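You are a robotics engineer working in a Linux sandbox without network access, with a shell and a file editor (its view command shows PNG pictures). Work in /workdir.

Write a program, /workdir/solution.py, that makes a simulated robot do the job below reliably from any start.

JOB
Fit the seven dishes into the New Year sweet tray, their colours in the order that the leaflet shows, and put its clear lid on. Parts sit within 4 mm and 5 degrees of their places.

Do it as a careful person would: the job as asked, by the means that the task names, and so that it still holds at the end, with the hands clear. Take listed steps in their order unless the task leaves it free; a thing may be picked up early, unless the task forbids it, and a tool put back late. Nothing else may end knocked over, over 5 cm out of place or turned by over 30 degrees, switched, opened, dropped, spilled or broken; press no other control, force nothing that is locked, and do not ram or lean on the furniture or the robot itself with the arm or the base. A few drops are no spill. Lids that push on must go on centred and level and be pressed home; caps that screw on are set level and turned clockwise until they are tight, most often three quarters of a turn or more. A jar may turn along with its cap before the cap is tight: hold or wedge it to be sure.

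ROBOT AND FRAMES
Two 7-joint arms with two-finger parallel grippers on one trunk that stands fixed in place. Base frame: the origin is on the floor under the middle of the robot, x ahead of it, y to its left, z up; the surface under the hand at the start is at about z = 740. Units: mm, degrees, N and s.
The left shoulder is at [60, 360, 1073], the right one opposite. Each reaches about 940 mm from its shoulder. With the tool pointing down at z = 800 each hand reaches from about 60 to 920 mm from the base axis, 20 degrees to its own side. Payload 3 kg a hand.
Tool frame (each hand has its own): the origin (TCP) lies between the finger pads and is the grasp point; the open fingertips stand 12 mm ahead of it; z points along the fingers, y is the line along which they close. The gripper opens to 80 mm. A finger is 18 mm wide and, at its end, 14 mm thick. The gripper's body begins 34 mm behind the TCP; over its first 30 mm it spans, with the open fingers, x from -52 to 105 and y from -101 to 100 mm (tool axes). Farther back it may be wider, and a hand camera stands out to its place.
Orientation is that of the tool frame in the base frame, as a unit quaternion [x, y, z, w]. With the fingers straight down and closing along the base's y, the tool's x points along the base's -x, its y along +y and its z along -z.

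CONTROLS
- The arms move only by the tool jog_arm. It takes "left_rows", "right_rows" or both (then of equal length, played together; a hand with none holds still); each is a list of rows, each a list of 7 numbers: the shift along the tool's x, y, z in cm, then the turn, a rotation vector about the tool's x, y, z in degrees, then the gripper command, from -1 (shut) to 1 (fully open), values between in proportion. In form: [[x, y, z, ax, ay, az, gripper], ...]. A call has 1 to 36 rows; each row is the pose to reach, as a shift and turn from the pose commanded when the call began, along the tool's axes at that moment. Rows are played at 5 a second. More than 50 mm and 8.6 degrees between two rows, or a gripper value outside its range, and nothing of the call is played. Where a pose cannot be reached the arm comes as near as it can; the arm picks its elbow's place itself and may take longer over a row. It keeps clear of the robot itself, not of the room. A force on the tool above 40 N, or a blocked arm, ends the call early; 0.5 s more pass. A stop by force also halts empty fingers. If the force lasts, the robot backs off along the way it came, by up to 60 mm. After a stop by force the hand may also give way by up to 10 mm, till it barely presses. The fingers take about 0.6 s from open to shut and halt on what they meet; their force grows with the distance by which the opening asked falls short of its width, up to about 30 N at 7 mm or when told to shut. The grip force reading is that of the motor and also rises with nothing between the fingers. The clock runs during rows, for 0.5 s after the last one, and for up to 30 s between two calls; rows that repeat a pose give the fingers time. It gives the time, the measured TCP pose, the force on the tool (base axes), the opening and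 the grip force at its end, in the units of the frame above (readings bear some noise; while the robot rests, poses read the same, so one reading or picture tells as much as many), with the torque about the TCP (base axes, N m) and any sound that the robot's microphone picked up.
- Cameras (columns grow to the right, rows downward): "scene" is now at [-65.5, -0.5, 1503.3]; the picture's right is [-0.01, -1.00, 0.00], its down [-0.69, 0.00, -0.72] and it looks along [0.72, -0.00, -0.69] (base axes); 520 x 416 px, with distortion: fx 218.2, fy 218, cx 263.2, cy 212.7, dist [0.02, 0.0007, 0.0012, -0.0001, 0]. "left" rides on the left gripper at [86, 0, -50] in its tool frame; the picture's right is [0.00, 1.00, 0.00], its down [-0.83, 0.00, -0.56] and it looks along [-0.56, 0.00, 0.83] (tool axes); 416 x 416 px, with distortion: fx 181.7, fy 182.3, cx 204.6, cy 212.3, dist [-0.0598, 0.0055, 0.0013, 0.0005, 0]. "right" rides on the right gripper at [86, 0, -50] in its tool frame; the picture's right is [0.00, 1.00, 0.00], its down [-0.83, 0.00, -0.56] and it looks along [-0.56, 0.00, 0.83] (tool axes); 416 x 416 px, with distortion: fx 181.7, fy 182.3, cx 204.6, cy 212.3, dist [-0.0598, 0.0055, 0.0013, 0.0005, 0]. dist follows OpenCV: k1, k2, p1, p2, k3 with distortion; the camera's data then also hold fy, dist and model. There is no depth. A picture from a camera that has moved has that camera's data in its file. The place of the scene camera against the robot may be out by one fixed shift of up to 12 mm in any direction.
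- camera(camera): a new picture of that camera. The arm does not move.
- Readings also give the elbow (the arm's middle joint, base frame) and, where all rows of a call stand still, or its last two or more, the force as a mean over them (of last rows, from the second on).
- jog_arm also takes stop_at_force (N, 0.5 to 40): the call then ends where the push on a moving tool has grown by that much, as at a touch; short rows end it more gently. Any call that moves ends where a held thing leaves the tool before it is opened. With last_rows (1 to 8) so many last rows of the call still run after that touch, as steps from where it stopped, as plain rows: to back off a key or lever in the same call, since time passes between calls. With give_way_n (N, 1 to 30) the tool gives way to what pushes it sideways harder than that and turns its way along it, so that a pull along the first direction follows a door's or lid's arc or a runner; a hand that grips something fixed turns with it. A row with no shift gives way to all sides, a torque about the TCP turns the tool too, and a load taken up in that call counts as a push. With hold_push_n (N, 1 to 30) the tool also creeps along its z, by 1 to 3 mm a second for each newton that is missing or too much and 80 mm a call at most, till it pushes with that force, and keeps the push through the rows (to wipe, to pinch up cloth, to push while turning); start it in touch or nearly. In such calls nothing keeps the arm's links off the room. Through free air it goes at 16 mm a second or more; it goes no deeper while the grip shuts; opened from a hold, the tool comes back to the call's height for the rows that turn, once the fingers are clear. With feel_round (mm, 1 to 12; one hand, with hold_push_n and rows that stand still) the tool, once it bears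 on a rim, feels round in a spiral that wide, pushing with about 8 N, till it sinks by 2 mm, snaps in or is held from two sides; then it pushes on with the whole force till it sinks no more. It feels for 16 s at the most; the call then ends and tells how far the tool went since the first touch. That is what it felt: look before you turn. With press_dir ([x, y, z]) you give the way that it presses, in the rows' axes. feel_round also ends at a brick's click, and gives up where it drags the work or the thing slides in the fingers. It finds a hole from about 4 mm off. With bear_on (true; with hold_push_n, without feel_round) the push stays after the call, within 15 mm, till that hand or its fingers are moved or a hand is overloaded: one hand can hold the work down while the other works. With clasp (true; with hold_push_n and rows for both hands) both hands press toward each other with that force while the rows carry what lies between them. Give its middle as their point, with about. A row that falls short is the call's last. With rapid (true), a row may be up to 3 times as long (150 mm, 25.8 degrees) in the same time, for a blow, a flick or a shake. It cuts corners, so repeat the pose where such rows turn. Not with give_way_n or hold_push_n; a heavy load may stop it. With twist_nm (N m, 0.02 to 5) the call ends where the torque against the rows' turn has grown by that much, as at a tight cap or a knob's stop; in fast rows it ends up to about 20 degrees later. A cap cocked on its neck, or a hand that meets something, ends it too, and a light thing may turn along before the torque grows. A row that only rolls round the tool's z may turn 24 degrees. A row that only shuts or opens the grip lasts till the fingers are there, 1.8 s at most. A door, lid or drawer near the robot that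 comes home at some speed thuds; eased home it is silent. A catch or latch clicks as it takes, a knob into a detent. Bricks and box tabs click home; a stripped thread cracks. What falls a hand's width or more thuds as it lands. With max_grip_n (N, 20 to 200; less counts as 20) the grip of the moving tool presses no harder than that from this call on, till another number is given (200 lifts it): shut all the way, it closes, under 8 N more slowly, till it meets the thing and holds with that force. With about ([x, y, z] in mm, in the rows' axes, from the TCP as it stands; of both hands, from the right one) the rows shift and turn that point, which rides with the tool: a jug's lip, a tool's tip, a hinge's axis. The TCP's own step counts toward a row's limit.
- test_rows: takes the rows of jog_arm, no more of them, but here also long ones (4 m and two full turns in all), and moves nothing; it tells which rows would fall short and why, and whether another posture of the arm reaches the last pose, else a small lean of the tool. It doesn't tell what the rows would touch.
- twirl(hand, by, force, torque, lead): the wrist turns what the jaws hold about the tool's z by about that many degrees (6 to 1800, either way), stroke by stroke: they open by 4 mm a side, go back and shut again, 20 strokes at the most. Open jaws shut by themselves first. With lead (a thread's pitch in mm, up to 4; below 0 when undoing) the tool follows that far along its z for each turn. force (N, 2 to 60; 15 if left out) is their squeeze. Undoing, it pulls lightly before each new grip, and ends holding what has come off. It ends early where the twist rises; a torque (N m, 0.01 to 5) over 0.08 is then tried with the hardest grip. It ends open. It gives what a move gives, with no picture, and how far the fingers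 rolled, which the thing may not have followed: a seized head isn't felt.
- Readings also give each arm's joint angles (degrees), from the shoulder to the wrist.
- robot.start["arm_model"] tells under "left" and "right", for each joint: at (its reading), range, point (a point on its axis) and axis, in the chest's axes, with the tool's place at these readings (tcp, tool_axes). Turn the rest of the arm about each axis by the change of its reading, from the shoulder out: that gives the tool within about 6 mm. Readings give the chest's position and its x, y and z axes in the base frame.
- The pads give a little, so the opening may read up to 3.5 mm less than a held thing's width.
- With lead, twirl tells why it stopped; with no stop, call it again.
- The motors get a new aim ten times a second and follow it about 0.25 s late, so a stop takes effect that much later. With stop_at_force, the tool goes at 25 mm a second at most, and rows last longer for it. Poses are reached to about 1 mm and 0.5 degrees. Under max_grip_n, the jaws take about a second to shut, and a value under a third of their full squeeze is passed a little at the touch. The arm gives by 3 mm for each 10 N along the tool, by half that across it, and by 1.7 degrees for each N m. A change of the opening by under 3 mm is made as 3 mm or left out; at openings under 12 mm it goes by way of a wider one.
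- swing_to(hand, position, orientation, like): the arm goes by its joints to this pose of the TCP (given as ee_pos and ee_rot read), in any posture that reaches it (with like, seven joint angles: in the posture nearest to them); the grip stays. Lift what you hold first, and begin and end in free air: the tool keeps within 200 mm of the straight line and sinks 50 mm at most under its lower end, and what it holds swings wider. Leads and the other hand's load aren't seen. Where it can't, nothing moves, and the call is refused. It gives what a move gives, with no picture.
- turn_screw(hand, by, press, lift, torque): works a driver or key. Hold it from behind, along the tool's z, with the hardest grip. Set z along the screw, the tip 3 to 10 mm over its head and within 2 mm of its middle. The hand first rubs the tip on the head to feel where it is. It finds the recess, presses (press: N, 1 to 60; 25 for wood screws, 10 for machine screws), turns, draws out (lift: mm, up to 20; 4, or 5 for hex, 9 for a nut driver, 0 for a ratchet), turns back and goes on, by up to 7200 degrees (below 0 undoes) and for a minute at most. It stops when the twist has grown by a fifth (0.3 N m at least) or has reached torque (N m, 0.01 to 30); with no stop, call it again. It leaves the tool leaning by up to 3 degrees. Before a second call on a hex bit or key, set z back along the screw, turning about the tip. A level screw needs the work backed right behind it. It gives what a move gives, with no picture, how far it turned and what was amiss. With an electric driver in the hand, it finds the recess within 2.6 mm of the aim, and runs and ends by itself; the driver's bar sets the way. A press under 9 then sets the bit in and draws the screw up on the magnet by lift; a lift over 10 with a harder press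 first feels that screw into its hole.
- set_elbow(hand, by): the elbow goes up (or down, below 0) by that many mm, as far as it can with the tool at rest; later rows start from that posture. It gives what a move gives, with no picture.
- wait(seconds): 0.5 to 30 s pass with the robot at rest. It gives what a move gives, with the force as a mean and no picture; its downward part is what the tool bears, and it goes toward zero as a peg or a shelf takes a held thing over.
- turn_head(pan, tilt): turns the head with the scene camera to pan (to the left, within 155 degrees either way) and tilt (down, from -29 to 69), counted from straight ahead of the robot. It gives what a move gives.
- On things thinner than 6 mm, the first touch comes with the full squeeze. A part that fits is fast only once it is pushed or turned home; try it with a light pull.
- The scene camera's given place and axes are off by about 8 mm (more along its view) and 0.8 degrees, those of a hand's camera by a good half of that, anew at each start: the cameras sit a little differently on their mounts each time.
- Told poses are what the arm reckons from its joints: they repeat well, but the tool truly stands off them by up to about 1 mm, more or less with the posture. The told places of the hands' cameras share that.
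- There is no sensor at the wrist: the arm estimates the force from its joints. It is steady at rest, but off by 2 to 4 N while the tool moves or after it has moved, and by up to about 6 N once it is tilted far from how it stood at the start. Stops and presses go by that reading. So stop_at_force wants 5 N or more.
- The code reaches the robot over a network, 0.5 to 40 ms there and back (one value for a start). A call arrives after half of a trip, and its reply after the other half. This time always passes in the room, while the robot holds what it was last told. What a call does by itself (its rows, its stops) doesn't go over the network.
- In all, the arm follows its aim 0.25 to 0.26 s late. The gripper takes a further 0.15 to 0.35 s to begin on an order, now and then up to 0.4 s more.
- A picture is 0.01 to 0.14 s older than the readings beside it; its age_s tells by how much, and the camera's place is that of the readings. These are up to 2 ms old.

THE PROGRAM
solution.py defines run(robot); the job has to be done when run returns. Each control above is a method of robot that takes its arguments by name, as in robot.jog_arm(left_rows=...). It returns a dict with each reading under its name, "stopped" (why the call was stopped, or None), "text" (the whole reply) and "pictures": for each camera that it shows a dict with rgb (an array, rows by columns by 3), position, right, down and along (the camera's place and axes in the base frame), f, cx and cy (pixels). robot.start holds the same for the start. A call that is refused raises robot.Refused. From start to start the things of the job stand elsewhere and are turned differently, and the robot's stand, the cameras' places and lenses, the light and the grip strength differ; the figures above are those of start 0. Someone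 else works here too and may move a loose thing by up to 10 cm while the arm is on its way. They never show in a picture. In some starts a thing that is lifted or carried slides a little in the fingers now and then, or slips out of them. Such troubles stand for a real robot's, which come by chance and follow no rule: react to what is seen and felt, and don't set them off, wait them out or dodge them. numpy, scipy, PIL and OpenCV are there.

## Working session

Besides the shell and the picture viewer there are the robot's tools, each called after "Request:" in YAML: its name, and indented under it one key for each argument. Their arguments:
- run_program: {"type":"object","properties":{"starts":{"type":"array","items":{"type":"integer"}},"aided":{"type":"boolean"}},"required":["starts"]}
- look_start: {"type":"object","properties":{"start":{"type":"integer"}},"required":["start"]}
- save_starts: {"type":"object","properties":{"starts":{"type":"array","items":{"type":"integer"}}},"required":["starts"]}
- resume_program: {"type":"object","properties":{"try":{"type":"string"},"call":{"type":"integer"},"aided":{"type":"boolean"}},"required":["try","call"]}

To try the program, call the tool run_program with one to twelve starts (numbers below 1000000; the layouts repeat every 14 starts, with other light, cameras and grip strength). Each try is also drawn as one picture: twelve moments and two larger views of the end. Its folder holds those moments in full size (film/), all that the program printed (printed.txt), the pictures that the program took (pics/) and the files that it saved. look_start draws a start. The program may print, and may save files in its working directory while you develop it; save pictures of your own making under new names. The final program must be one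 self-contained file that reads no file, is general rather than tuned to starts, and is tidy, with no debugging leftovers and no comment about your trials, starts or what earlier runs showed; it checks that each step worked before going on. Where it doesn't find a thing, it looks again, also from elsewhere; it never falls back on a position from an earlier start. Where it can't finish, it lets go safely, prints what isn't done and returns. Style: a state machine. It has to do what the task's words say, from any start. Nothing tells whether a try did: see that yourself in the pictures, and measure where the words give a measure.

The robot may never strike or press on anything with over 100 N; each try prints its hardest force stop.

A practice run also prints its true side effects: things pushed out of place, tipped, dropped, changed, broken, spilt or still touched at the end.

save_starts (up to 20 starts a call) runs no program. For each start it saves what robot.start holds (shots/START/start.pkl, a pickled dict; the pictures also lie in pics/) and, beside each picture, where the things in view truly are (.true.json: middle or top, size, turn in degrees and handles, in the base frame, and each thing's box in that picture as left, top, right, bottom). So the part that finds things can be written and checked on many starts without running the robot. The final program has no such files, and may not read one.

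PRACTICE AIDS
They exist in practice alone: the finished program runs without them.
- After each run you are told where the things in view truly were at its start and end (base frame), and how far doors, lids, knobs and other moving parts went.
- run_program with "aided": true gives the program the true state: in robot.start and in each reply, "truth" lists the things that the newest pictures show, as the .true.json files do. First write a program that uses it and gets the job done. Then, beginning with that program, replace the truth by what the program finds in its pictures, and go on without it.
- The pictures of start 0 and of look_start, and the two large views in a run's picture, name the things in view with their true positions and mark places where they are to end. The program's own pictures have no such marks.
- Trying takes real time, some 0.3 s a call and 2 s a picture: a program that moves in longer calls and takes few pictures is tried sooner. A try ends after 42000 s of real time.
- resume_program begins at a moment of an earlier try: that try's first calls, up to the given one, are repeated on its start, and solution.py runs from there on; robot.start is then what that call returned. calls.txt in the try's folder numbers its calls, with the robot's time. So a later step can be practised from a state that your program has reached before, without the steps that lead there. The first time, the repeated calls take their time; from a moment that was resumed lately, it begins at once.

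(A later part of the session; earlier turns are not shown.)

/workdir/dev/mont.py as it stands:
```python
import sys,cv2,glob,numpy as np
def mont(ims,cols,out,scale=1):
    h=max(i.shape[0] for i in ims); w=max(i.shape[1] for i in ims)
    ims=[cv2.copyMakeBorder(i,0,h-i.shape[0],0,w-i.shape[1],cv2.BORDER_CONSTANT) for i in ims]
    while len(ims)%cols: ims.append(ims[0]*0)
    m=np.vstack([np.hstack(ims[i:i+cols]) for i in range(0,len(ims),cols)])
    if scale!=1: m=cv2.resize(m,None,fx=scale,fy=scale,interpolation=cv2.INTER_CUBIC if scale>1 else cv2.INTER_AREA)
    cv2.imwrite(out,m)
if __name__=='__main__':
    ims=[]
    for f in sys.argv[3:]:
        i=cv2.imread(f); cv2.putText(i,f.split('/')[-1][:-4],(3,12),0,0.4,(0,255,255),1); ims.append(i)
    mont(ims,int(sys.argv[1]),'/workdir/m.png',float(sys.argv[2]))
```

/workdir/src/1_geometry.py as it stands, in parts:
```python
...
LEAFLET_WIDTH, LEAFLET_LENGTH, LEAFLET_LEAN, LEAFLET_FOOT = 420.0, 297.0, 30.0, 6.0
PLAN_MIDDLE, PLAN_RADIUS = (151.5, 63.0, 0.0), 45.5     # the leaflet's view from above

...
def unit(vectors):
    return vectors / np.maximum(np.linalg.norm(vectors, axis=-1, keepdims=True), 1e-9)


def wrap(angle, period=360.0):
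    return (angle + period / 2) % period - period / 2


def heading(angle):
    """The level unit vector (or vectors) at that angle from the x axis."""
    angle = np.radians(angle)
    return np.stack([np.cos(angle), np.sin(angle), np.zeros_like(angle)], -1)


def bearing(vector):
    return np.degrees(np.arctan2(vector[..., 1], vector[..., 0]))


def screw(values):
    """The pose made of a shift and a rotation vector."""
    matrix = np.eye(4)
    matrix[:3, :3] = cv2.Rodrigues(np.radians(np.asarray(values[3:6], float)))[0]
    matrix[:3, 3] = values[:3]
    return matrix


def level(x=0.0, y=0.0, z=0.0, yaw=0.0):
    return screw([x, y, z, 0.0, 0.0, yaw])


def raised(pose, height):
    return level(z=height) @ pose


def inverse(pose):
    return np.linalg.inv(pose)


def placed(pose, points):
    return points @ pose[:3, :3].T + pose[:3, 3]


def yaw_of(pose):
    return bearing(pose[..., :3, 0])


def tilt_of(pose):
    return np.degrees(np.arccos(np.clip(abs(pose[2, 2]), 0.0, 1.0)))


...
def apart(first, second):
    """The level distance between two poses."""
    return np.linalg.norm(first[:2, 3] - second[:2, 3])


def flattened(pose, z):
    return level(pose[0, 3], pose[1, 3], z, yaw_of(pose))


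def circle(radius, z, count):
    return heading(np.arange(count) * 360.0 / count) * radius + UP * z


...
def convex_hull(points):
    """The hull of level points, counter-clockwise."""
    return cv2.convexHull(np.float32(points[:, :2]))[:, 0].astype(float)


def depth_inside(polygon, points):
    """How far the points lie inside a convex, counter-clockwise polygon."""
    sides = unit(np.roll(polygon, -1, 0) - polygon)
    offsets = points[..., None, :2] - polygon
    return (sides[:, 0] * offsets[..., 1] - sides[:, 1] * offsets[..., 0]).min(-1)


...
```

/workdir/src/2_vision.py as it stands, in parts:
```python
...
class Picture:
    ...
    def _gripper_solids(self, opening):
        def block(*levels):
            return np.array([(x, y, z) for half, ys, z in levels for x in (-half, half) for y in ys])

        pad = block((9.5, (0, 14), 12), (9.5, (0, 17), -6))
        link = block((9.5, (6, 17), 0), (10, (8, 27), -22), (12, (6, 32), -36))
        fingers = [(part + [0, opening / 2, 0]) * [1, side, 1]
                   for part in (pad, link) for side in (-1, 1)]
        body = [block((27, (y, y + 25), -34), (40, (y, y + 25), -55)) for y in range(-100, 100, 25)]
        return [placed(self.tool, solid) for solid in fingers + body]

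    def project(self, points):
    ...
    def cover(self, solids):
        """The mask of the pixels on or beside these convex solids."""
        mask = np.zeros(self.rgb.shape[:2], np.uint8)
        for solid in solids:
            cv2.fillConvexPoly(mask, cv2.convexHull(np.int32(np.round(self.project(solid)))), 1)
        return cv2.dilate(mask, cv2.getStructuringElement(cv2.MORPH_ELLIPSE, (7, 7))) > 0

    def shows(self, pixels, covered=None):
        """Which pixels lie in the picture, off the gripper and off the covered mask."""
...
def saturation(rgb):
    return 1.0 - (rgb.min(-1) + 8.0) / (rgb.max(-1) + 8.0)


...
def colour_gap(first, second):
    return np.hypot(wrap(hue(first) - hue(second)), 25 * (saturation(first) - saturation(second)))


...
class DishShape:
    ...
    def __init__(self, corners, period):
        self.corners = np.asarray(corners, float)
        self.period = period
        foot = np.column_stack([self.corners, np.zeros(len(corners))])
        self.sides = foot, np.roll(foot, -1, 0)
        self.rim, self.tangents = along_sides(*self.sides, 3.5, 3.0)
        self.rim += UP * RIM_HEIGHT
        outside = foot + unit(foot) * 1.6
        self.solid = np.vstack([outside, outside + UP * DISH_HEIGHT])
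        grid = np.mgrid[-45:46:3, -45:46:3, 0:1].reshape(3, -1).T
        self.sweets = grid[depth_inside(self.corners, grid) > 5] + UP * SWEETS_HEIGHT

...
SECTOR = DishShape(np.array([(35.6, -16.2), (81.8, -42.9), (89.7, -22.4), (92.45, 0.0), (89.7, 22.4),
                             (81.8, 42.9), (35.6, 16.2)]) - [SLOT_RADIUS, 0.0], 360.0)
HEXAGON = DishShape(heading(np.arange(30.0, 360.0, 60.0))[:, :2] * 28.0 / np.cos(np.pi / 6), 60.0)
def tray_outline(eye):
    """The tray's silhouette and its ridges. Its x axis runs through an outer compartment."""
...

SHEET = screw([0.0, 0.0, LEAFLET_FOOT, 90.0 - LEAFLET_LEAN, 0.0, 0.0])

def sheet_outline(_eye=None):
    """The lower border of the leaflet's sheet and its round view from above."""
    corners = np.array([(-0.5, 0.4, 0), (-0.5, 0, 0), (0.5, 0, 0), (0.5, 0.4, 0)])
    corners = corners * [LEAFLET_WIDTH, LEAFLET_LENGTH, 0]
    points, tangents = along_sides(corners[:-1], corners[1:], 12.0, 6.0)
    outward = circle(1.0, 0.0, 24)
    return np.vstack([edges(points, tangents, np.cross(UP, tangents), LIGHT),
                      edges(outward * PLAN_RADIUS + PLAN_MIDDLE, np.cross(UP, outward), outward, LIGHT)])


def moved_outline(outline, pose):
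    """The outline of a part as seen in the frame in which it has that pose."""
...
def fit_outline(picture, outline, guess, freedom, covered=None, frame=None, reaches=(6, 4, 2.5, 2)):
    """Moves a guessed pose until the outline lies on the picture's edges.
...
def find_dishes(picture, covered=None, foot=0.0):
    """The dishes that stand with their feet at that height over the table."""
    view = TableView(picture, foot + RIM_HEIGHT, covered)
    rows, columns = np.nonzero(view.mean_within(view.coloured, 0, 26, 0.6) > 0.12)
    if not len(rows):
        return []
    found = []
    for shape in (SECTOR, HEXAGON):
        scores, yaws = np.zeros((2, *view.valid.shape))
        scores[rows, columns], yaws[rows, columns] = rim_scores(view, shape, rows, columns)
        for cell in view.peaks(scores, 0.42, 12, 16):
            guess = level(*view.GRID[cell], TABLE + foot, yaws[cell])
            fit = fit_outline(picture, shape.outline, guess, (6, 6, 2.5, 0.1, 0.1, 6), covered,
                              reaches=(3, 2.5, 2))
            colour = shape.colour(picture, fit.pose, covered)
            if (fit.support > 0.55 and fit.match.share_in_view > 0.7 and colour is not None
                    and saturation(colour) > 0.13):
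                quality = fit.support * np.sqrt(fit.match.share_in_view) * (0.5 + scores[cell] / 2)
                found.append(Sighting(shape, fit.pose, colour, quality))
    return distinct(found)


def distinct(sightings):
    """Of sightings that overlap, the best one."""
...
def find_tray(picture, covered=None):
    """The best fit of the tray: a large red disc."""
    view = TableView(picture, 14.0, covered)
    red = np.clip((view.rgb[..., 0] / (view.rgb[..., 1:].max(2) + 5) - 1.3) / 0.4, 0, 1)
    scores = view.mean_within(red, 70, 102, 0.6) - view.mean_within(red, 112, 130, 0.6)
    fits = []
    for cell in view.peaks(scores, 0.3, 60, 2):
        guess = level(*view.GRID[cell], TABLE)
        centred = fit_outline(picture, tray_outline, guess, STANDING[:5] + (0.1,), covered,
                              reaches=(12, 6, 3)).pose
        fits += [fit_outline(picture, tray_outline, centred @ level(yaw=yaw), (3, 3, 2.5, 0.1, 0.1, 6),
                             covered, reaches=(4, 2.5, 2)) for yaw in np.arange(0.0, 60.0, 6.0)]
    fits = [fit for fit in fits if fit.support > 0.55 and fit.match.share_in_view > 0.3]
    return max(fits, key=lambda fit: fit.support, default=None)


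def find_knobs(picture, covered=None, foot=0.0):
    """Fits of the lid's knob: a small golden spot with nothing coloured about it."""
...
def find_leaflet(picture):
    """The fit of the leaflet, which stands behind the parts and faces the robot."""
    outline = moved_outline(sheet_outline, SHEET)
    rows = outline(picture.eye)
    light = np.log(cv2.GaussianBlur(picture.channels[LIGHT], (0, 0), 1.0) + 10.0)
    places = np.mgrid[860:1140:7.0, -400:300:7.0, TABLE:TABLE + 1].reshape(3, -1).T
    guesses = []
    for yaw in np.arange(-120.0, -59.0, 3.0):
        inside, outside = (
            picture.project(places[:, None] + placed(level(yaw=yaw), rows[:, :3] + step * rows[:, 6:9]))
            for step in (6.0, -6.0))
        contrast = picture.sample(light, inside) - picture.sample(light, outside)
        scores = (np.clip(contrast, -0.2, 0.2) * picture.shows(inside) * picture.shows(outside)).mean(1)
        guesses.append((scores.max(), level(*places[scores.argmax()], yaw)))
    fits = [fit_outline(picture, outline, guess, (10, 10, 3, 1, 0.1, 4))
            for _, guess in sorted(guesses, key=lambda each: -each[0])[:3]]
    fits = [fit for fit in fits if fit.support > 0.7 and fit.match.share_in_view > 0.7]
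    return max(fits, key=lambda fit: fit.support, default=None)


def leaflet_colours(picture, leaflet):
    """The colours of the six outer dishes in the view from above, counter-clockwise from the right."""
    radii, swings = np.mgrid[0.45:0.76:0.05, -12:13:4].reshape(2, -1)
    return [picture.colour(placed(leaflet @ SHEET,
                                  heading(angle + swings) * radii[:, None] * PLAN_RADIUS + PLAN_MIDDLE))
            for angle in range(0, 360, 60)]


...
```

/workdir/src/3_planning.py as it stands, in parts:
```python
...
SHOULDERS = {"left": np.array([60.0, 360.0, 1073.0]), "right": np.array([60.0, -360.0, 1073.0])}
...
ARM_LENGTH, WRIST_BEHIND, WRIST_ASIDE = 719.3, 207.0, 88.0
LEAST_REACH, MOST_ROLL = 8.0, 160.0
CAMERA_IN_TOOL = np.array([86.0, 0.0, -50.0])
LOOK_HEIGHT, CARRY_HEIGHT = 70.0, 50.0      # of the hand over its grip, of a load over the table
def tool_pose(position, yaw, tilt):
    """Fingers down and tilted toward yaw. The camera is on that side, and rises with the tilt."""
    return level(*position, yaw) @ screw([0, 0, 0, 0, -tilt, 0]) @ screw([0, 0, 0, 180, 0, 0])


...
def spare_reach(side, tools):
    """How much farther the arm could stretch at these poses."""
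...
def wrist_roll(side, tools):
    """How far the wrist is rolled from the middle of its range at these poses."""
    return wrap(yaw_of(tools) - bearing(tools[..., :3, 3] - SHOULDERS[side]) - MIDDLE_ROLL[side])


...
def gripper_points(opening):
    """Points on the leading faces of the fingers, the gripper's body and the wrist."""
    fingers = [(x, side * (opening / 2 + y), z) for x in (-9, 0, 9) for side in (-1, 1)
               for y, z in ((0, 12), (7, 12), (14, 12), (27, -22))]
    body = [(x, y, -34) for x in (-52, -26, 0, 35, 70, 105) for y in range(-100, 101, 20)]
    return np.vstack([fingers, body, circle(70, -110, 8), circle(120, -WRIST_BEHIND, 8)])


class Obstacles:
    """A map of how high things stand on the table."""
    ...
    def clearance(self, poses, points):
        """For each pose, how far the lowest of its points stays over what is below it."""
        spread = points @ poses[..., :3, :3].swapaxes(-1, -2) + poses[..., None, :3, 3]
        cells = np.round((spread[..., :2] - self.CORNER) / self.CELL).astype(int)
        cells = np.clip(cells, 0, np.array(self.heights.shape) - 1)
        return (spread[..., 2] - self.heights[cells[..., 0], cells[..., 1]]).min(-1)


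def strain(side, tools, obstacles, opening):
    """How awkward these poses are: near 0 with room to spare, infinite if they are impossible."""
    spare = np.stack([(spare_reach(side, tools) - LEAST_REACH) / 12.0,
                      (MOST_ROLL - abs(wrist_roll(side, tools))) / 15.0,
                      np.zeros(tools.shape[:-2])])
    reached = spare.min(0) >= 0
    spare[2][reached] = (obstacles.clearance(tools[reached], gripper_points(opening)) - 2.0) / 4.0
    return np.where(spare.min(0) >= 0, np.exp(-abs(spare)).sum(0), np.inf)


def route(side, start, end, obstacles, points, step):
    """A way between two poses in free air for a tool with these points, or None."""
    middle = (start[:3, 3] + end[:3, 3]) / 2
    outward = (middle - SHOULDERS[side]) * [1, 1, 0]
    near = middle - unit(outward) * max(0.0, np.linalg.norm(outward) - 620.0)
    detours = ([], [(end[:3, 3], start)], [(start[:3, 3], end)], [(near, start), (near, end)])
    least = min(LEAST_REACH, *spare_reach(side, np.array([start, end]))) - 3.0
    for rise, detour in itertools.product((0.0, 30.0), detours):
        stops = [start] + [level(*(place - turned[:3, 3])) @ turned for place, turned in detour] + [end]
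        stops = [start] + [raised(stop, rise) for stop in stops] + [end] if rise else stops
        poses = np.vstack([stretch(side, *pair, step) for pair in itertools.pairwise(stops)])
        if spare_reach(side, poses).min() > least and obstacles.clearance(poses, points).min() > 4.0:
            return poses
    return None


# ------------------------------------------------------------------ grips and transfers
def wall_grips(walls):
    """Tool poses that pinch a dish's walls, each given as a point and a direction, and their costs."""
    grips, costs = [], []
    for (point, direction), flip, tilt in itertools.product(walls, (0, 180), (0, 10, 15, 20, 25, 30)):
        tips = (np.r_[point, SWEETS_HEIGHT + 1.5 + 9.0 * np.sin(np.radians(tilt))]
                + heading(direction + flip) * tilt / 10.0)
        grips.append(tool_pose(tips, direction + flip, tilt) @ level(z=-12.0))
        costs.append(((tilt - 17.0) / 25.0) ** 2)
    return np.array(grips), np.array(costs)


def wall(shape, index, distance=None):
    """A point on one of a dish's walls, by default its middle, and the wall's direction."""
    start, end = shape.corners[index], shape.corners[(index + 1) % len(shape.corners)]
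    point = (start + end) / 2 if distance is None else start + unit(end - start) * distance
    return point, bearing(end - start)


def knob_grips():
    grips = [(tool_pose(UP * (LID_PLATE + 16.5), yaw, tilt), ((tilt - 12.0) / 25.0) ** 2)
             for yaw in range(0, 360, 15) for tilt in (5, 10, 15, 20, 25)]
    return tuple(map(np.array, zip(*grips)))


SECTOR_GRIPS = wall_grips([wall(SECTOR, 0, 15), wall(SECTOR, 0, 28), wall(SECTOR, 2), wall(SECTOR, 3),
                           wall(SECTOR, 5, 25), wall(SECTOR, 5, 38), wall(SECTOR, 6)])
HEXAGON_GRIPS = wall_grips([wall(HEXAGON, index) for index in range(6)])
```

View /workdir/m.png

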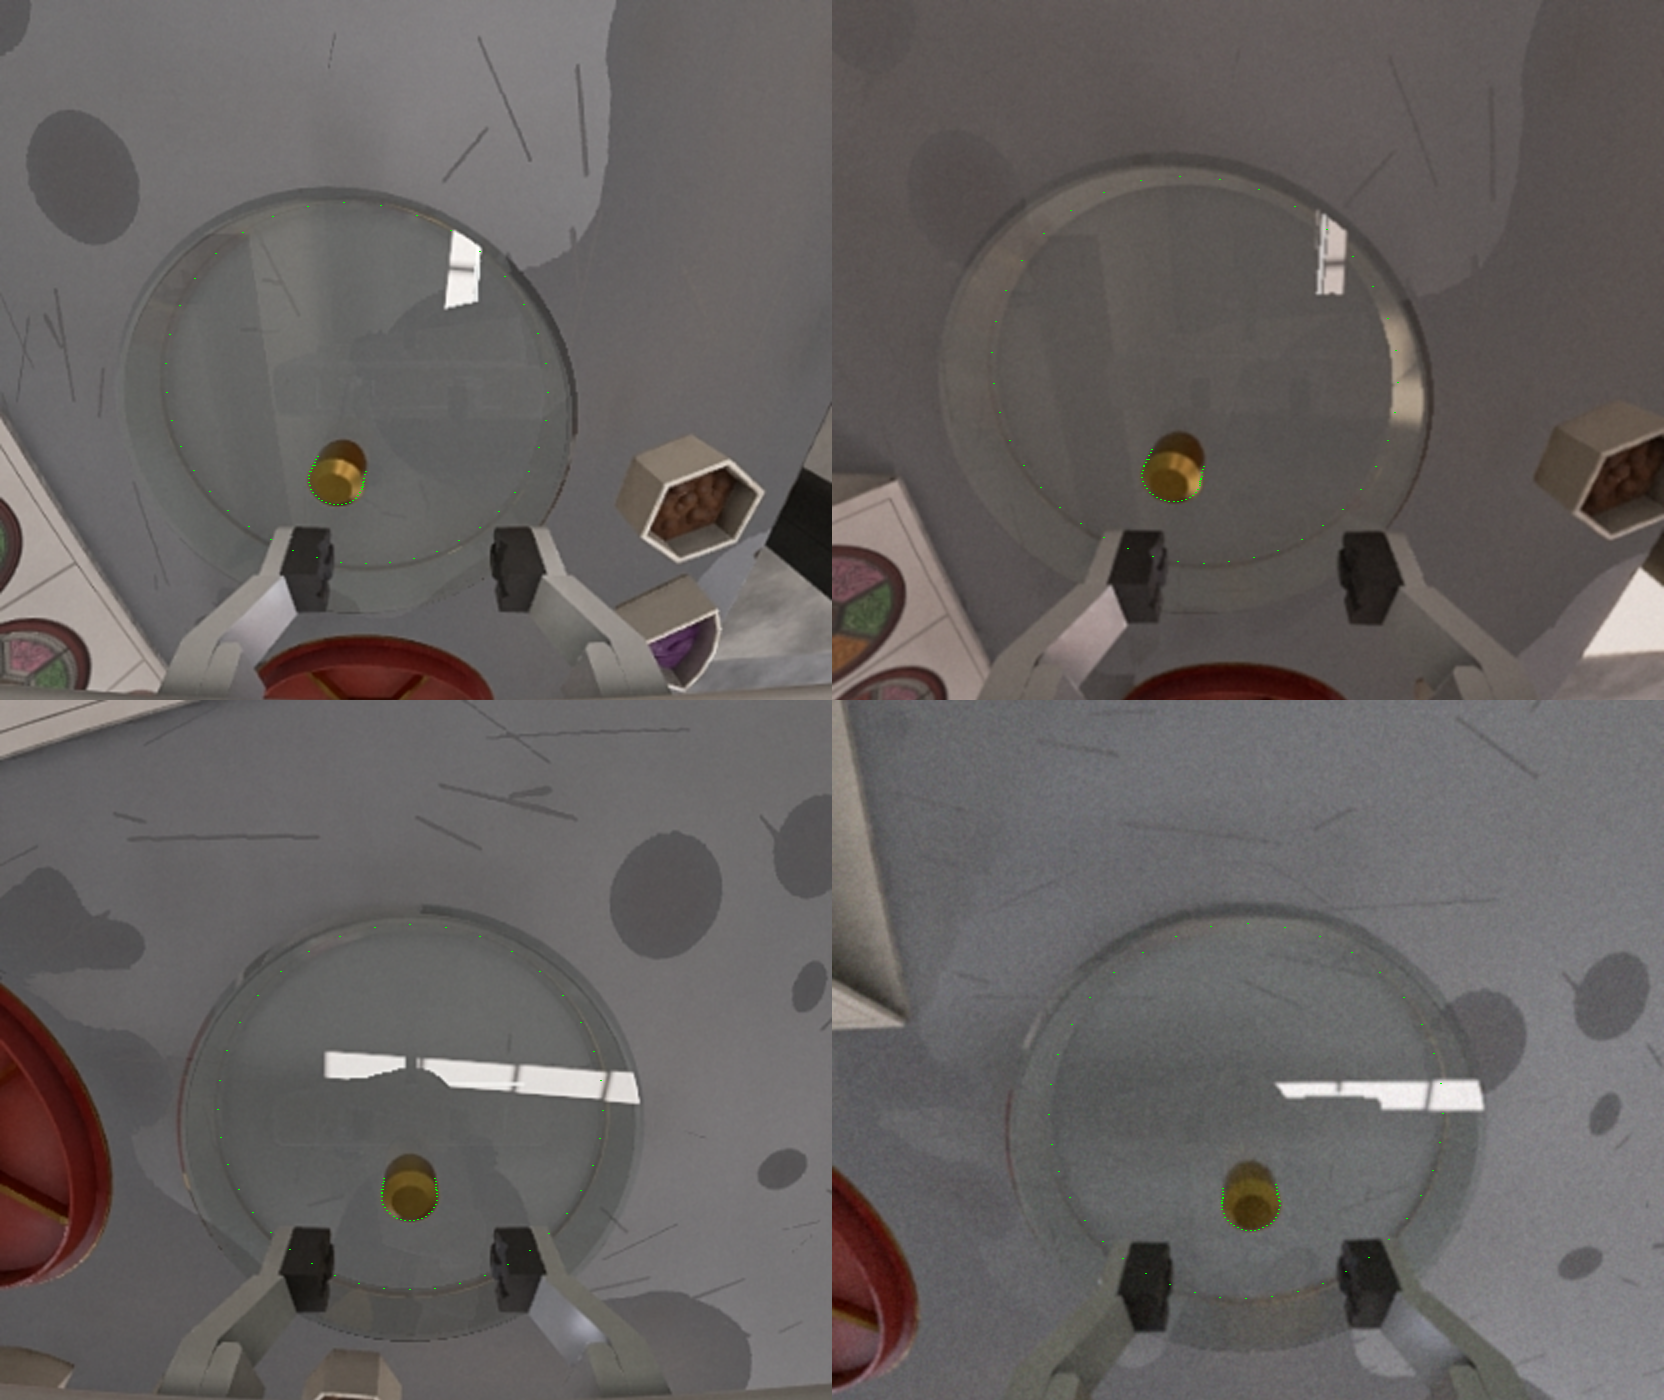

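```bash
cd /workdir; python - <<'E'
s=open('src/3_planning.py').read()
a=s.index('def strain(side')
b=s.index('def route(side')
s=s[:a]+'''def penalty(spare):
    """Near 0 where there is much to spare, infinite where something is lacking."""
    return np.where(spare >= 0, np.exp(-abs(spare)), np.inf)


def arm_strain(side, tools):
    """How awkward these poses are for the arm."""
    return (penalty((spare_reach(side, tools) - LEAST_REACH) / 12.0)
            + penalty((MOST_ROLL - abs(wrist_roll(side, tools))) / 15.0))


def crowding(tools, obstacles, opening):
    """How near the gripper comes to other things at these poses."""
    return penalty((obstacles.clearance(tools, gripper_points(opening)) - 2.0) / 4.0)


def strain(side, tools, obstacles, opening):
    costs = arm_strain(side, tools)
    reached = np.isfinite(costs)
    costs[reached] += crowding(tools[reached], obstacles, opening)
    return costs


'''+s[b:]
a=s.index('# ------------------------------------------------------------------ grips and transfers')
s=s[:a]+'''# ------------------------------------------------------------------ grips
@dataclass(eq=False)
class Handling:
    """The ways to hold a part."""
    grips: np.ndarray       # poses of the tool in the part's frame
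    costs: np.ndarray
    opening: float          # of the fingers before and after the grip
    widths: tuple           # the least and the most that the fingers read with the part between them


def wall(shape, index, distance=None):
    """A point on one of a dish's walls, by default its middle, and the wall's direction."""
    start, end = shape.corners[index], shape.corners[(index + 1) % len(shape.corners)]
    point = (start + end) / 2 if distance is None else start + unit(end - start) * distance
    return point, bearing(end - start)


def pinches(walls, lowest, tilts):
    """Grips on upright walls with the fingertips no lower than that, and their costs.

    The fingers may tilt along a wall: that adds to the reach and lets the camera look down.
    """
    grips, costs = [], []
    for (point, direction), flip, tilt in itertools.product(walls, (0, 180), tilts):
        tips = np.r_[point, lowest + 9.0 * np.sin(np.radians(tilt))]
        grips.append(tool_pose(tips, direction + flip, tilt) @ level(z=-12.0))
        costs.append(((tilt - 17.0) / 25.0) ** 2)
    return np.array(grips), np.array(costs)


def dish_handling(walls):
    tilts = (0, 10, 15, 20, 25, 30)
    grips, costs = pinches(walls, SWEETS_HEIGHT + 1.5, tilts)
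    return Handling(grips, costs, 20.0, (1.2, 5.0))


HANDLING = {
    SECTOR: dish_handling([wall(SECTOR, 0, 17), wall(SECTOR, 0, 27), wall(SECTOR, 2), wall(SECTOR, 3),
                           wall(SECTOR, 5, 26), wall(SECTOR, 5, 36), wall(SECTOR, 6)]),
    HEXAGON: dish_handling([wall(HEXAGON, index) for index in range(6)]),
    TRAY: Handling(*pinches([(heading(angle)[:2] * TRAY_WALL_MIDDLE, angle + 90.0)
                             for angle in np.arange(0.0, 360.0, 60.0)], TRAY_FLOOR + 4.0, (0, 10)),
                   24.0, (3.0, 9.0)),
    LID: Handling(*pinches([((0.0, 0.0), angle) for angle in np.arange(0.0, 180.0, 15.0)],
                           LID_PLATE + 2.5, (5, 10, 15, 20, 25)), 44.0, (15.0, 25.0)),
}


# ------------------------------------------------------------------ transfers
@dataclass
class Transfer:
    """One move of a part by one hand."""
    side: str
    grip: np.ndarray
    goal: np.ndarray
    final: bool             # False if the part is only set down to be gripped anew
    cost: float


def grip_strains(poses, handling, obstacles):
    """For each hand, the strain of each grip on a part at each of these poses."""
    tools = poses[:, None] @ handling.grips
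    return {side: strain(side, tools, obstacles, handling.opening) for side in SHOULDERS}


def cheapest(costs, handling, goals, final):
    """The best transfer, from each hand's costs for each goal and grip."""
    side = min(costs, key=lambda each: costs[each].min())
    goal, grip = np.unravel_index(costs[side].argmin(), costs[side].shape)
    return Transfer(side, handling.grips[grip], goals[goal], final, costs[side][goal, grip])


def onward_costs(spots, goals, handling, obstacles):
    """For a part set down at each of these spots, the cost of taking it on to one of the goals."""
    taking, setting = (grip_strains(poses, handling, obstacles) for poses in (spots, goals))
    costs = [(taking[side] + setting[side].min(0) + handling.costs).min(1) for side in SHOULDERS]
    return np.min(costs, 0) + np.linalg.norm(spots[:, :2, 3] - goals[0, :2, 3], axis=1) / 500.0


def plan_transfer(pose, goals, handling, obstacles, spots):
    """The best way to one of the goals, or to a free spot from where another grip gets there."""
    taking = {side: costs + handling.costs
              for side, costs in grip_strains(pose[None], handling, obstacles).items()}
    turning = abs(wrap(yaw_of(goals) - yaw_of(pose)))[:, None] / 500.0
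    best = cheapest({side: taking[side] + costs + turning
                     for side, costs in grip_strains(goals, handling, obstacles).items()},
                    handling, goals, True)
    if best.cost > REGRIP_COST and len(spots):
        onward = onward_costs(spots, goals, handling, obstacles)[:, None] + REGRIP_COST
        staged = cheapest({side: taking[side] + costs + onward
                           for side, costs in grip_strains(spots, handling, obstacles).items()},
                          handling, spots, False)
        best = min(best, staged, key=lambda transfer: transfer.cost)
    return best if np.isfinite(best.cost) else None
'''
s=s.replace("LEAST_REACH, MOST_ROLL = 8.0, 160.0\n","LEAST_REACH, MOST_ROLL, REGRIP_COST = 8.0, 160.0, 1.5\n")
open('src/3_planning.py','w').write(s)

s=open('src/2_vision.py').read()
s=s.replace('''        self.solid = np.vstack([outside, outside + UP * DISH_HEIGHT])
        grid = np.mgrid[-45:46:3, -45:46:3, 0:1].reshape(3, -1).T''','''        self.solids = [np.vstack([outside, outside + UP * DISH_HEIGHT])]
        grid = np.mgrid[-45:46:2, -45:46:2, 0:1].reshape(3, -1).T''')
s=s.replace('''SHEET = screw(''','''@dataclass(eq=False)
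class RoundShape:
    outline: object
    solids: list
    period: float


def cylinder(radius, low, high):
    return np.vstack([circle(radius, low, 36), circle(radius, high, 36)])


TRAY = RoundShape(tray_outline, [cylinder(TRAY_RADIUS, 0, TRAY_HEIGHT)], 60.0)
LID = RoundShape(knob_outline, [cylinder(LID_RADIUS, 0, LID_PLATE), cylinder(20.0, LID_PLATE, LID_HEIGHT)], 30.0)
SHEET = screw(''')
s=s.replace('''            if (fit.support > 0.55 and fit.match.share_in_view > 0.7 and colour is not None
                    and saturation(colour) > 0.13):''','''            rim = picture.colour(placed(fit.pose, shape.rim), covered)
            if (fit.support > 0.55 and fit.match.share_in_view > 0.7 and colour is not None
                    and saturation(colour) > 0.13 and saturation(rim) < 0.35):''')
s=s.replace("fits = [fit for fit in fits if fit.support > 0.7 and fit.match.share_in_view > 0.7]\n    return max(fits, key=lambda fit: fit.support, default=None)\n\n\ndef leaflet_colours","fits = [fit for fit in fits if fit.support > 0.82 and fit.match.share_in_view > 0.7]\n    return max(fits, key=lambda fit: fit.support, default=None)\n\n\ndef leaflet_colours")
s=s.replace("body = [block((27, (y, y + 25), -34), (40, (y, y + 25), -55))","body = [block((24, (y, y + 25), -36), (34, (y, y + 25), -55))")
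open('src/2_vision.py','w').write(s)
E
cat > src/4_scene.py <<'E'
# ------------------------------------------------------------------ the things on the table
@dataclass(eq=False)
class Part:
    name: str
    shape: object
    pose: np.ndarray
    seat: np.ndarray = None         # its place in the tray's frame
    colour: np.ndarray = None
    seated: bool = False
    tries: int = 0

    def solids(self, pose=None):
        return [placed(self.pose if pose is None else pose, solid) for solid in self.shape.solids]

    def turned_nearest(self, pose, yaw):
        """Of the poses that look the same as this one, the one nearest to that yaw."""
        turn = yaw - yaw_of(pose)
        return pose @ level(yaw=turn - wrap(turn, self.shape.period))


SLOT_NAMES = ("right", "far right", "far left", "left", "near left", "near right")


def leaflet_solids(leaflet):
    """The leaflet with its stand, as a flight of steps."""
    steps = np.linspace(0.0, LEAFLET_LENGTH, 20)
    half = LEAFLET_WIDTH / 2 + 10.0
    return [placed(leaflet, np.array([(x, y, z) for x in (-half, half) for y in (front - 12.0, 200.0)]))
            for _, front, z in placed(SHEET, steps[:, None] * [0, 1, 0])]


def best_of(fits):
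    return max(filter(None, fits), key=lambda fit: fit.support * fit.match.share_in_view, default=None)


class Survey:
    """Gathers pictures until they show all the things of the job."""

    def __init__(self):
        self.pictures, self.sightings, self.trays, self.knobs, self.leaflets = [], [], [], [], []

    def add(self, picture):
        self.pictures.append(picture)
        self.sightings += find_dishes(picture)
        self.trays.append(find_tray(picture))
        self.knobs += find_knobs(picture)
        self.leaflets.append(find_leaflet(picture))

    def scene(self):
        """The scene, or None and the name of what is missing."""
        tray, leaflet = best_of(self.trays), best_of(self.leaflets)
        if tray is None or leaflet is None:
            return None, "the tray" if tray is None else "the leaflet"

        def free(pose, radius):
            return (apart(pose, tray.pose) > TRAY_RADIUS + radius
                    and (inverse(leaflet.pose) @ pose)[1, 3] < 30.0)

        found = distinct([each for each in self.sightings if free(each.pose, 20.0)])
        hexagons = [each for each in found if each.shape is HEXAGON]
        sectors = [each for each in found if each.shape is SECTOR]
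        colours = leaflet_colours(self.pictures[[fit is leaflet for fit in self.leaflets].index(True)],
                                  leaflet.pose)
        if any(colour is None for colour in colours):
            return None, "the leaflet's view from above"
        if not hexagons or len(sectors) < 6:
            return None, "a dish"
        gaps = np.array([[colour_gap(colour, each.colour) - 20.0 * each.quality for each in sectors]
                         for colour in colours])
        slots, chosen = linear_sum_assignment(gaps)
        if gaps[slots, chosen].max() > 15.0:
            return None, "a dish of the leaflet's colours"
        dishes = [Part("the middle dish", HEXAGON, hexagons[0].pose, level(z=TRAY_FLOOR), hexagons[0].colour)]
        dishes += [Part(f"the {SLOT_NAMES[slot]} dish", SECTOR, sectors[index].pose,
                        level(yaw=60.0 * slot) @ level(SLOT_RADIUS, 0.0, TRAY_FLOOR), sectors[index].colour)
                   for slot, index in zip(slots, chosen)]
        knob = best_of(fit for fit in self.knobs if free(fit.pose, LID_RADIUS - 20.0)
                       and all(apart(fit.pose, dish.pose) > LID_RADIUS for dish in dishes))
        if knob is None:
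            return None, "the lid"
        return Scene(tray.pose, dishes, knob.pose, leaflet.pose), None


class Scene:
    """Where the things were last seen."""

    def __init__(self, tray, dishes, lid, leaflet):
        self.tray = Part("the tray", TRAY, tray)
        self.tray.pose = flattened(self.tray.turned_nearest(tray, yaw_of(leaflet)), TABLE)
        self.dishes, self.leaflet = dishes, leaflet
        self.lid = Part("the lid", LID, flattened(lid, TABLE), level(z=LID_SEAT))
        for dish in dishes:
            dish.pose = flattened(dish.pose, TABLE)
        self.tray_start = self.tray.pose
        self.known_table = convex_hull(np.vstack(self.solids()))

    def solids(self, without=()):
        return [solid for part in (self.tray, self.lid, *self.dishes) if part not in without
                for solid in part.solids()]

    def obstacles(self, *without):
        return Obstacles(self.solids(without) + leaflet_solids(self.leaflet))

    def seated_dishes(self):
        return [dish for dish in self.dishes if dish.seated]

    def places(self, part):
        """The poses in which the part sits in its place."""
        seat = self.tray.pose @ part.seat
        return np.array([seat @ level(yaw=yaw) for yaw in np.arange(0.0, 360.0, part.shape.period)])

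    def in_place(self, part, pose):
        seat = self.tray.pose @ part.seat
        turn = 0.0 if part is self.lid else wrap(yaw_of(pose) - yaw_of(seat), part.shape.period)
        return (apart(pose, seat) < 3.2 and abs(pose[2, 3] - seat[2, 3]) < 3.0
                and abs(turn) < 4.0 and tilt_of(pose) < 4.0)

    def free_spots(self, part):
        """Poses in which the part can be set down on the table with room about it."""
        radius = np.linalg.norm(part.shape.solids[0][:, :2], axis=1).max()
        spots = np.array([level(x, y, TABLE) for x in range(500, 900, 25) for y in range(-450, 451, 25)])
        spots = spots[depth_inside(self.known_table, spots[:, :3, 3]) > 0.8 * radius]
        disc = np.vstack([circle(share * (radius + 10.0), 1.0, 24) for share in (0.1, 0.4, 0.7, 1.0)])
        spots = spots[self.obstacles(part).clearance(spots, disc) > 0]
        turns = np.array([level(yaw=yaw) for yaw in np.arange(0.0, part.shape.period, 30.0)])
        return (spots[:, None] @ turns).reshape(-1, 4, 4)

    def move_tray(self, pose):
        for dish in self.seated_dishes():
            dish.pose = pose @ inverse(self.tray.pose) @ dish.pose
        self.tray.pose = pose

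    # -------------------------------------------------------------- seeing things again
    def fit_tray(self, picture, guess, covered):
        """Fits the tray together with the dishes that sit in it."""
        seats = [(dish, inverse(self.tray.pose) @ dish.pose) for dish in self.seated_dishes()]
        hidden = picture.cover([solid for dish, seat in seats for solid in dish.solids(guess @ seat)])

        def outline(eye):
            rows = tray_outline(eye)
            rows = rows[picture.shows(picture.project(placed(guess, rows[:, :3])), hidden)]
            return np.vstack([rows] + [moved_outline(dish.shape.outline, seat)(eye) for dish, seat in seats])

        return fit_outline(picture, outline, guess, (6, 6, 0.7, 0.1, 0.1, 4), covered)

    def see_tray(self, picture, covered=None):
        """Finds the tray again, and returns its pose as this picture shows it, or None."""
        fit = self.fit_tray(picture, self.tray.pose, covered)
        if fit.support < 0.75:
            found = find_tray(picture, covered)
            guesses = [found.pose] if found else []
            for sighting in find_dishes(picture, covered, TRAY_FLOOR) if self.seated_dishes() else []:
                guesses += [sighting.pose @ inverse(dish.seat) for dish in self.seated_dishes()
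                            if dish.shape is sighting.shape and colour_gap(dish.colour, sighting.colour) < 15]
            guesses = [flattened(self.tray.turned_nearest(guess, yaw_of(self.tray.pose)), TABLE)
                       for guess in guesses]
            fit = max([fit] + [self.fit_tray(picture, guess, covered) for guess in guesses],
                      key=lambda each: each.support)
        if fit.support < 0.5 or fit.match.share_in_view < 0.2:
            return False
        self.move_tray(flattened(fit.pose, TABLE))
        return True

    def see_dishes(self, picture):
        """Finds the loose dishes that stand on the table in this picture, and returns them."""
        loose = [dish for dish in self.dishes if not dish.seated]
        found = [each for each in find_dishes(picture)
                 if all(apart(each.pose, dish.pose) > 45 for dish in self.seated_dishes())]
        gaps = np.array([[colour_gap(dish.colour, each.colour) + min(apart(dish.pose, each.pose), 50) / 5
                          + 100.0 * (dish.shape is not each.shape) for each in found] for dish in loose])
        seen = []
        for row, column in zip(*linear_sum_assignment(np.minimum(gaps.reshape(len(loose), -1), 25.0))):
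            if gaps[row, column] < 25.0:
                loose[row].pose = flattened(loose[row].turned_nearest(found[column].pose,
                                                                      yaw_of(loose[row].pose)), TABLE)
                seen.append(loose[row])
        return seen

    def see_lid(self, picture):
        """Finds the lid on the table again, by its knob."""
        fits = [fit for fit in find_knobs(picture)
                if apart(fit.pose, self.tray.pose) > 2 * LID_RADIUS - 20 and fit.support > 0.75
                and all(apart(fit.pose, dish.pose) > LID_RADIUS for dish in self.dishes)]
        if fits:
            self.lid.pose = level(*best_of(fits).pose[:2, 3], TABLE, yaw_of(self.lid.pose))
        return bool(fits)

    def see(self, part, picture):
        """Finds this part again where it lies, and tells whether the picture shows it."""
        if part is self.tray:
            return self.see_tray(picture)
        if part is self.lid:
            return self.see_lid(picture)
        return part in self.see_dishes(picture)

    # -------------------------------------------------------------- bringing the tray within reach
    def filling_strain(self, trays):
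        """For each of these poses of the tray, the strain of the most awkward dish yet to go in."""
        solids = self.tray.solids() + [solid for dish in self.seated_dishes() for solid in dish.solids()]
        worst = np.zeros(len(trays))
        for dish in self.dishes:
            if not dish.seated:
                handling = HANDLING[dish.shape]
                tools = dish.seat @ handling.grips
                costs = handling.costs + crowding(self.tray.pose @ tools, Obstacles(solids), handling.opening)
                worst = np.maximum(worst, np.min([(arm_strain(side, trays[:, None] @ tools) + costs).min(1)
                                                  for side in SHOULDERS], 0))
                solids += dish.solids(self.tray.pose @ dish.seat)
        return worst

    def plan_draw(self):
        """A short slide of the tray that brings its far compartments within reach, if they aren't."""
        now = self.filling_strain(self.tray.pose[None])[0]
        if now < EASY_STRAIN:
            return None
        x, y, _ = self.tray_start[:3, 3]
        goals = np.array([level(x + dx, y + dy, TABLE, yaw_of(self.tray_start) + turn)
                          for dx, dy in itertools.product(range(-40, 41, 10), repeat=2)
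                          for turn in range(-24, 25, 8) if np.hypot(dx, dy) < 43])
        around = self.obstacles(self.tray, *self.seated_dishes())
        ways = np.array([[level(*place) for place in np.linspace(self.tray.pose[:3, 3], goal[:3, 3], 5)[1:]]
                         for goal in goals])
        goals = goals[around.clearance(ways, circle(TRAY_RADIUS + 4.0, 1.0, 90)).min(1) > 0]
        if not len(goals):
            return None
        handling, obstacles = HANDLING[TRAY], self.obstacles(self.tray)
        taking = grip_strains(self.tray.pose[None], handling, obstacles)
        filling = self.filling_strain(goals)
        later = np.where(filling < now - 0.2, 4.0 * filling, np.inf)[:, None]
        best = cheapest({side: taking[side] + costs + later + handling.costs
                         for side, costs in grip_strains(goals, handling, around).items()},
                        handling, goals, False)
        return best if np.isfinite(best.cost) else None
E
sed -i 's/^LEAST_REACH, MOST_ROLL, REGRIP_COST = 8.0, 160.0, 1.5/LEAST_REACH, MOST_ROLL = 8.0, 160.0\nEASY_STRAIN, REGRIP_COST = 1.0, 1.5/' src/3_planning.py
cd dev; cat > p1.py <<'E'
from lib import *
ORDER=['tamarind dish','melon seed dish','candied ginger dish','sweet potato dish','candied kumquat dish','winter melon dish','candied coconut dish']
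def truth(s):
    T={}
    for f in glob.glob(f'/workdir/shots/{s}/pics/*.true.json'):
        for t in json.load(open(f))['things']: T[t['name']]=level(*t['centre'][:2],740,t['yaw'])
    return T
def scene(s):
    T=truth(s)
    D=[Part(n.split()[-2][:4],HEXAGON if i==0 else SECTOR,T[n],level(z=9) if i==0 else level(yaw=60*(i-1))@level(64,0,9)) for i,n in enumerate(ORDER)]
    return Scene(T['lacquer sweet tray'],D,T['clear tray lid'],T.get('leaflet',level(1036,0,740,-90))@level(y=-98))
if __name__=='__main__':
  for s in range(14):
    t0=time.time(); S=scene(s); out=[]
    def show(n,p,t):
        return f"{n}:{t.side[0]}{'' if t.final else '*'} t{tilt_of(t.grip):.0f} m{min(99,spare_reach(t.side,p@t.grip)):.0f}/{min(99,spare_reach(t.side,t.goal@t.grip)):.0f} c{t.cost:.1f}"
    f0=S.filling_strain(S.tray.pose[None])[0]
    for part in S.dishes+[S.lid]:
        d=S.plan_draw() if part is not S.lid else None
        if d:
            out.append(show('TRAY',S.tray.pose,d)+f" {d.goal[:2,3]-S.tray.pose[:2,3]} {yaw_of(d.goal)-yaw_of(S.tray.pose):.0f}"); S.move_tray(d.goal); out[-1]+=' f%.1f'%S.filling_strain(S.tray.pose[None])[0]
        for k in range(3):
            ob=S.obstacles(part); H=HANDLING[part.shape]
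            t=plan_transfer(part.pose,S.places(part),H,ob,S.free_spots(part))
            if t is None: out.append(part.name+' NONE'); break
            a,b=raised(part.pose,50)@t.grip,raised(t.goal,790-t.goal[2,3])@t.grip
            r=route(t.side,a,b,ob,np.vstack([gripper_points(3),placed(inverse(t.grip),part.shape.solids[0])]),30)
            out.append(show(part.name,part.pose,t)+('' if r is not None else ' NOROUTE')); part.pose=t.goal
            if t.final: part.seated=True; break
    print(s,'%.0fs f%.1f'%(time.time()-t0,f0),' | '.join(out))
E
python p1.py
```

```text
0 1s f1.5 TRAY:r* t10 m99/99 c1.8 [-30. -20.] 24 f0.4 | tama:r t15 m99/88 c0.2 | seed:r t15 m63/99 c0.4 | ging:l* t25 m43/77 c2.7 | ging:r t20 m47/48 c0.5 | pota:l t10 m11/24 c1.8 | kumq:l t15 m49/40 c0.7 | melo:l t15 m99/65 c0.4 | coco:r t25 m99/49 c0.9 | the lid:r t15 m76/66 c0.2
1 1s f1.3 TRAY:r* t10 m99/99 c1.7 [-40. -10.] 24 f0.4 | tama:r t15 m99/99 c0.2 | seed:r t20 m50/99 c0.3 | ging:l* t25 m24/99 c3.2 | ging:r t20 m30/59 c0.6 | pota:r t25 m99/11 c2.1 | kumq:l t15 m40/52 c0.8 | melo:l t15 m99/56 c0.4 | coco:r t15 m93/91 c0.5 | the lid:r t15 m79/76 c0.2
2 1s finf TRAY:r* t10 m99/99 c1.9 [-40.  10.] 16 f0.4 | tama:r t15 m99/82 c0.3 | seed:r t20 m54/94 c0.5 | ging:l* t15 m63/75 c2.7 | ging:r t25 m33/50 c0.7 | pota:r t30 m99/11 c1.7 | kumq:l t10 m12/14 c2.0 | melo:l t15 m99/36 c0.8 | coco:l t25 m84/59 c1.4 | the lid:r t15 m75/61 c0.2
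3 1s finf TRAY:r* t10 m99/99 c1.8 [-40. -10.] 24 f0.4 | tama:r t15 m99/93 c0.2 | seed:r t20 m55/99 c0.4 | ging:l* t20 m64/99 c2.7 | ging:r t20 m29/48 c0.7 | pota:r t30 m99/25 c1.7 | kumq:l t15 m41/44 c0.8 | melo:l t15 m99/45 c0.5 | coco:r t15 m94/62 c0.5 | the lid:r t20 m46/80 c0.3
4 1s f1.8 TRAY:r* t10 m88/99 c2.0 [-40.  10.] 24 f0.4 | tama:r t15 m99/70 c0.3 | seed:r t15 m67/87 c0.3 | ging:l* t20 m85/53 c2.7 | ging:r t20 m99/32 c0.7 | pota:l t10 m22/19 c1.5 | kumq:l t15 m76/34 c0.7 | melo:l t15 m99/70 c0.3 | coco:l t25 m99/92 c1.4 | the lid:r t20 m96/52 c0.3
5 2s f1.5 TRAY:r* t10 m72/99 c1.9 [-40.   0.] -24 f0.4 | tama:r t15 m99/96 c0.3 | seed:r t20 m50/99 c0.4 | ging:l* t15 m62/99 c2.4 | ging:r t20 m46/52 c0.3 | pota:r t20 m99/50 c0.8 | kumq:l* t30 m11/99 c3.9 | kumq:l t20 m64/36 c0.7 | melo:l t15 m99/66 c0.4 | coco:r* t15 m99/99 c2.0 | coco:r t15 m99/99 c0.3 | the lid:r t15 m81/65 c0.2
6 1s f1.5 TRAY:r* t10 m93/99 c1.8 [-40. -10.] -24 f0.4 | tama:r t15 m99/91 c0.2 | seed:r t15 m58/99 c0.3 | ging:l* t20 m57/61 c2.7 | ging:r t20 m53/97 c0.5 | pota:r t20 m99/46 c0.8 | kumq:l* t15 m63/99 c2.1 | kumq:l t15 m55/57 c0.6 | melo:l t15 m99/99 c0.3 | coco:r* t15 m99/99 c2.0 | coco:r t15 m99/99 c0.3 | the lid:r t15 m82/71 c0.2
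7 0s finf TRAY:r* t10 m99/99 c2.1 [-40. -10.] -24 f0.5 | tama:r t15 m99/96 c0.2 | seed:r t15 m99/99 c0.3 | ging:l* t30 m20/99 c3.2 | ging:r t15 m58/41 c0.6 | pota:r t20 m99/48 c0.8 | kumq:l t15 m22/24 c1.1 | melo:l t15 m99/60 c0.4 | coco:r t15 m99/99 c1.3 | the lid:r t15 m97/67 c0.2
8 1s f1.7 TRAY:r* t10 m96/99 c1.8 [-40. -10.] 24 f0.4 | tama:r t15 m99/87 c0.2 | seed:r t20 m51/99 c0.4 | ging:l* t20 m48/99 c2.7 | ging:r t20 m48/47 c0.4 | pota:l* t15 m92/99 c2.3 | pota:l t20 m57/47 c0.8 | kumq:l t15 m46/34 c0.9 | melo:l t15 m99/35 c0.4 | coco:r t15 m71/74 c0.5 | the lid:r t15 m87/65 c0.2
9 1s finf TRAY:r* t10 m96/99 c2.0 [-40.  10.] 16 f0.5 | tama:r t15 m99/78 c0.2 | seed:r t15 m86/81 c0.4 | ging:l* t15 m63/99 c2.7 | ging:r t25 m33/47 c0.7 | pota:r* t15 m99/59 c2.4 | pota:l t20 m71/34 c0.8 | kumq:l t15 m41/21 c1.0 | melo:l t15 m99/39 c0.4 | coco:r t15 m86/58 c0.5 | the lid:r t20 m88/63 c0.3
10 2s f1.5 TRAY:r* t10 m99/99 c1.9 [-40.  10.] -24 f0.4 | tama:r t15 m99/99 c0.2 | seed:r t15 m51/99 c0.3 | ging:l* t15 m56/99 c2.4 | ging:r t15 m53/48 c0.6 | pota:r t15 m99/48 c0.8 | kumq:l* t25 m34/50 c2.4 | kumq:l t20 m99/56 c0.4 | melo:l t15 m99/80 c0.3 | coco:r t25 m47/99 c1.8 | the lid:r t15 m86/79 c0.2
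11 1s finf TRAY:r* t10 m99/99 c1.6 [-40.   0.] 24 f0.3 | tama:r t15 m99/98 c0.2 | seed:r t20 m56/99 c0.4 | ging:l* t20 m85/36 c2.6 | ging:r t20 m99/56 c0.6 | pota:l t10 m35/28 c1.0 | kumq:l t20 m26/33 c1.1 | melo:l t15 m99/57 c0.5 | coco:l t20 m99/46 c0.6 | the lid:r t15 m82/64 c0.2
12 0s finf TRAY:r* t10 m96/99 c1.9 [-40.   0.] 24 f0.4 | tama:r t15 m99/84 c0.2 | seed:r t15 m69/81 c0.4 | ging:l* t20 m73/53 c2.6 | ging:r t20 m99/40 c0.7 | pota:l t15 m27/26 c1.0 | kumq:l t10 m43/37 c0.8 | melo:l t15 m99/34 c0.4 | coco:r t15 m68/57 c0.5 | the lid:r t15 m99/63 c0.2
13 1s finf TRAY:r* t10 m99/99 c1.8 [-40. -10.] 24 f0.4 | tama:r t15 m99/91 c0.3 | seed:r t15 m60/84 c0.4 | ging:l* t20 m60/54 c2.6 | ging:r t20 m99/46 c0.7 | pota:l t15 m40/33 c0.7 | kumq:l t15 m42/35 c0.8 | melo:l t15 m99/34 c0.6 | coco:r t15 m57/59 c0.5 | the lid:r t20 m58/79 c0.2
```

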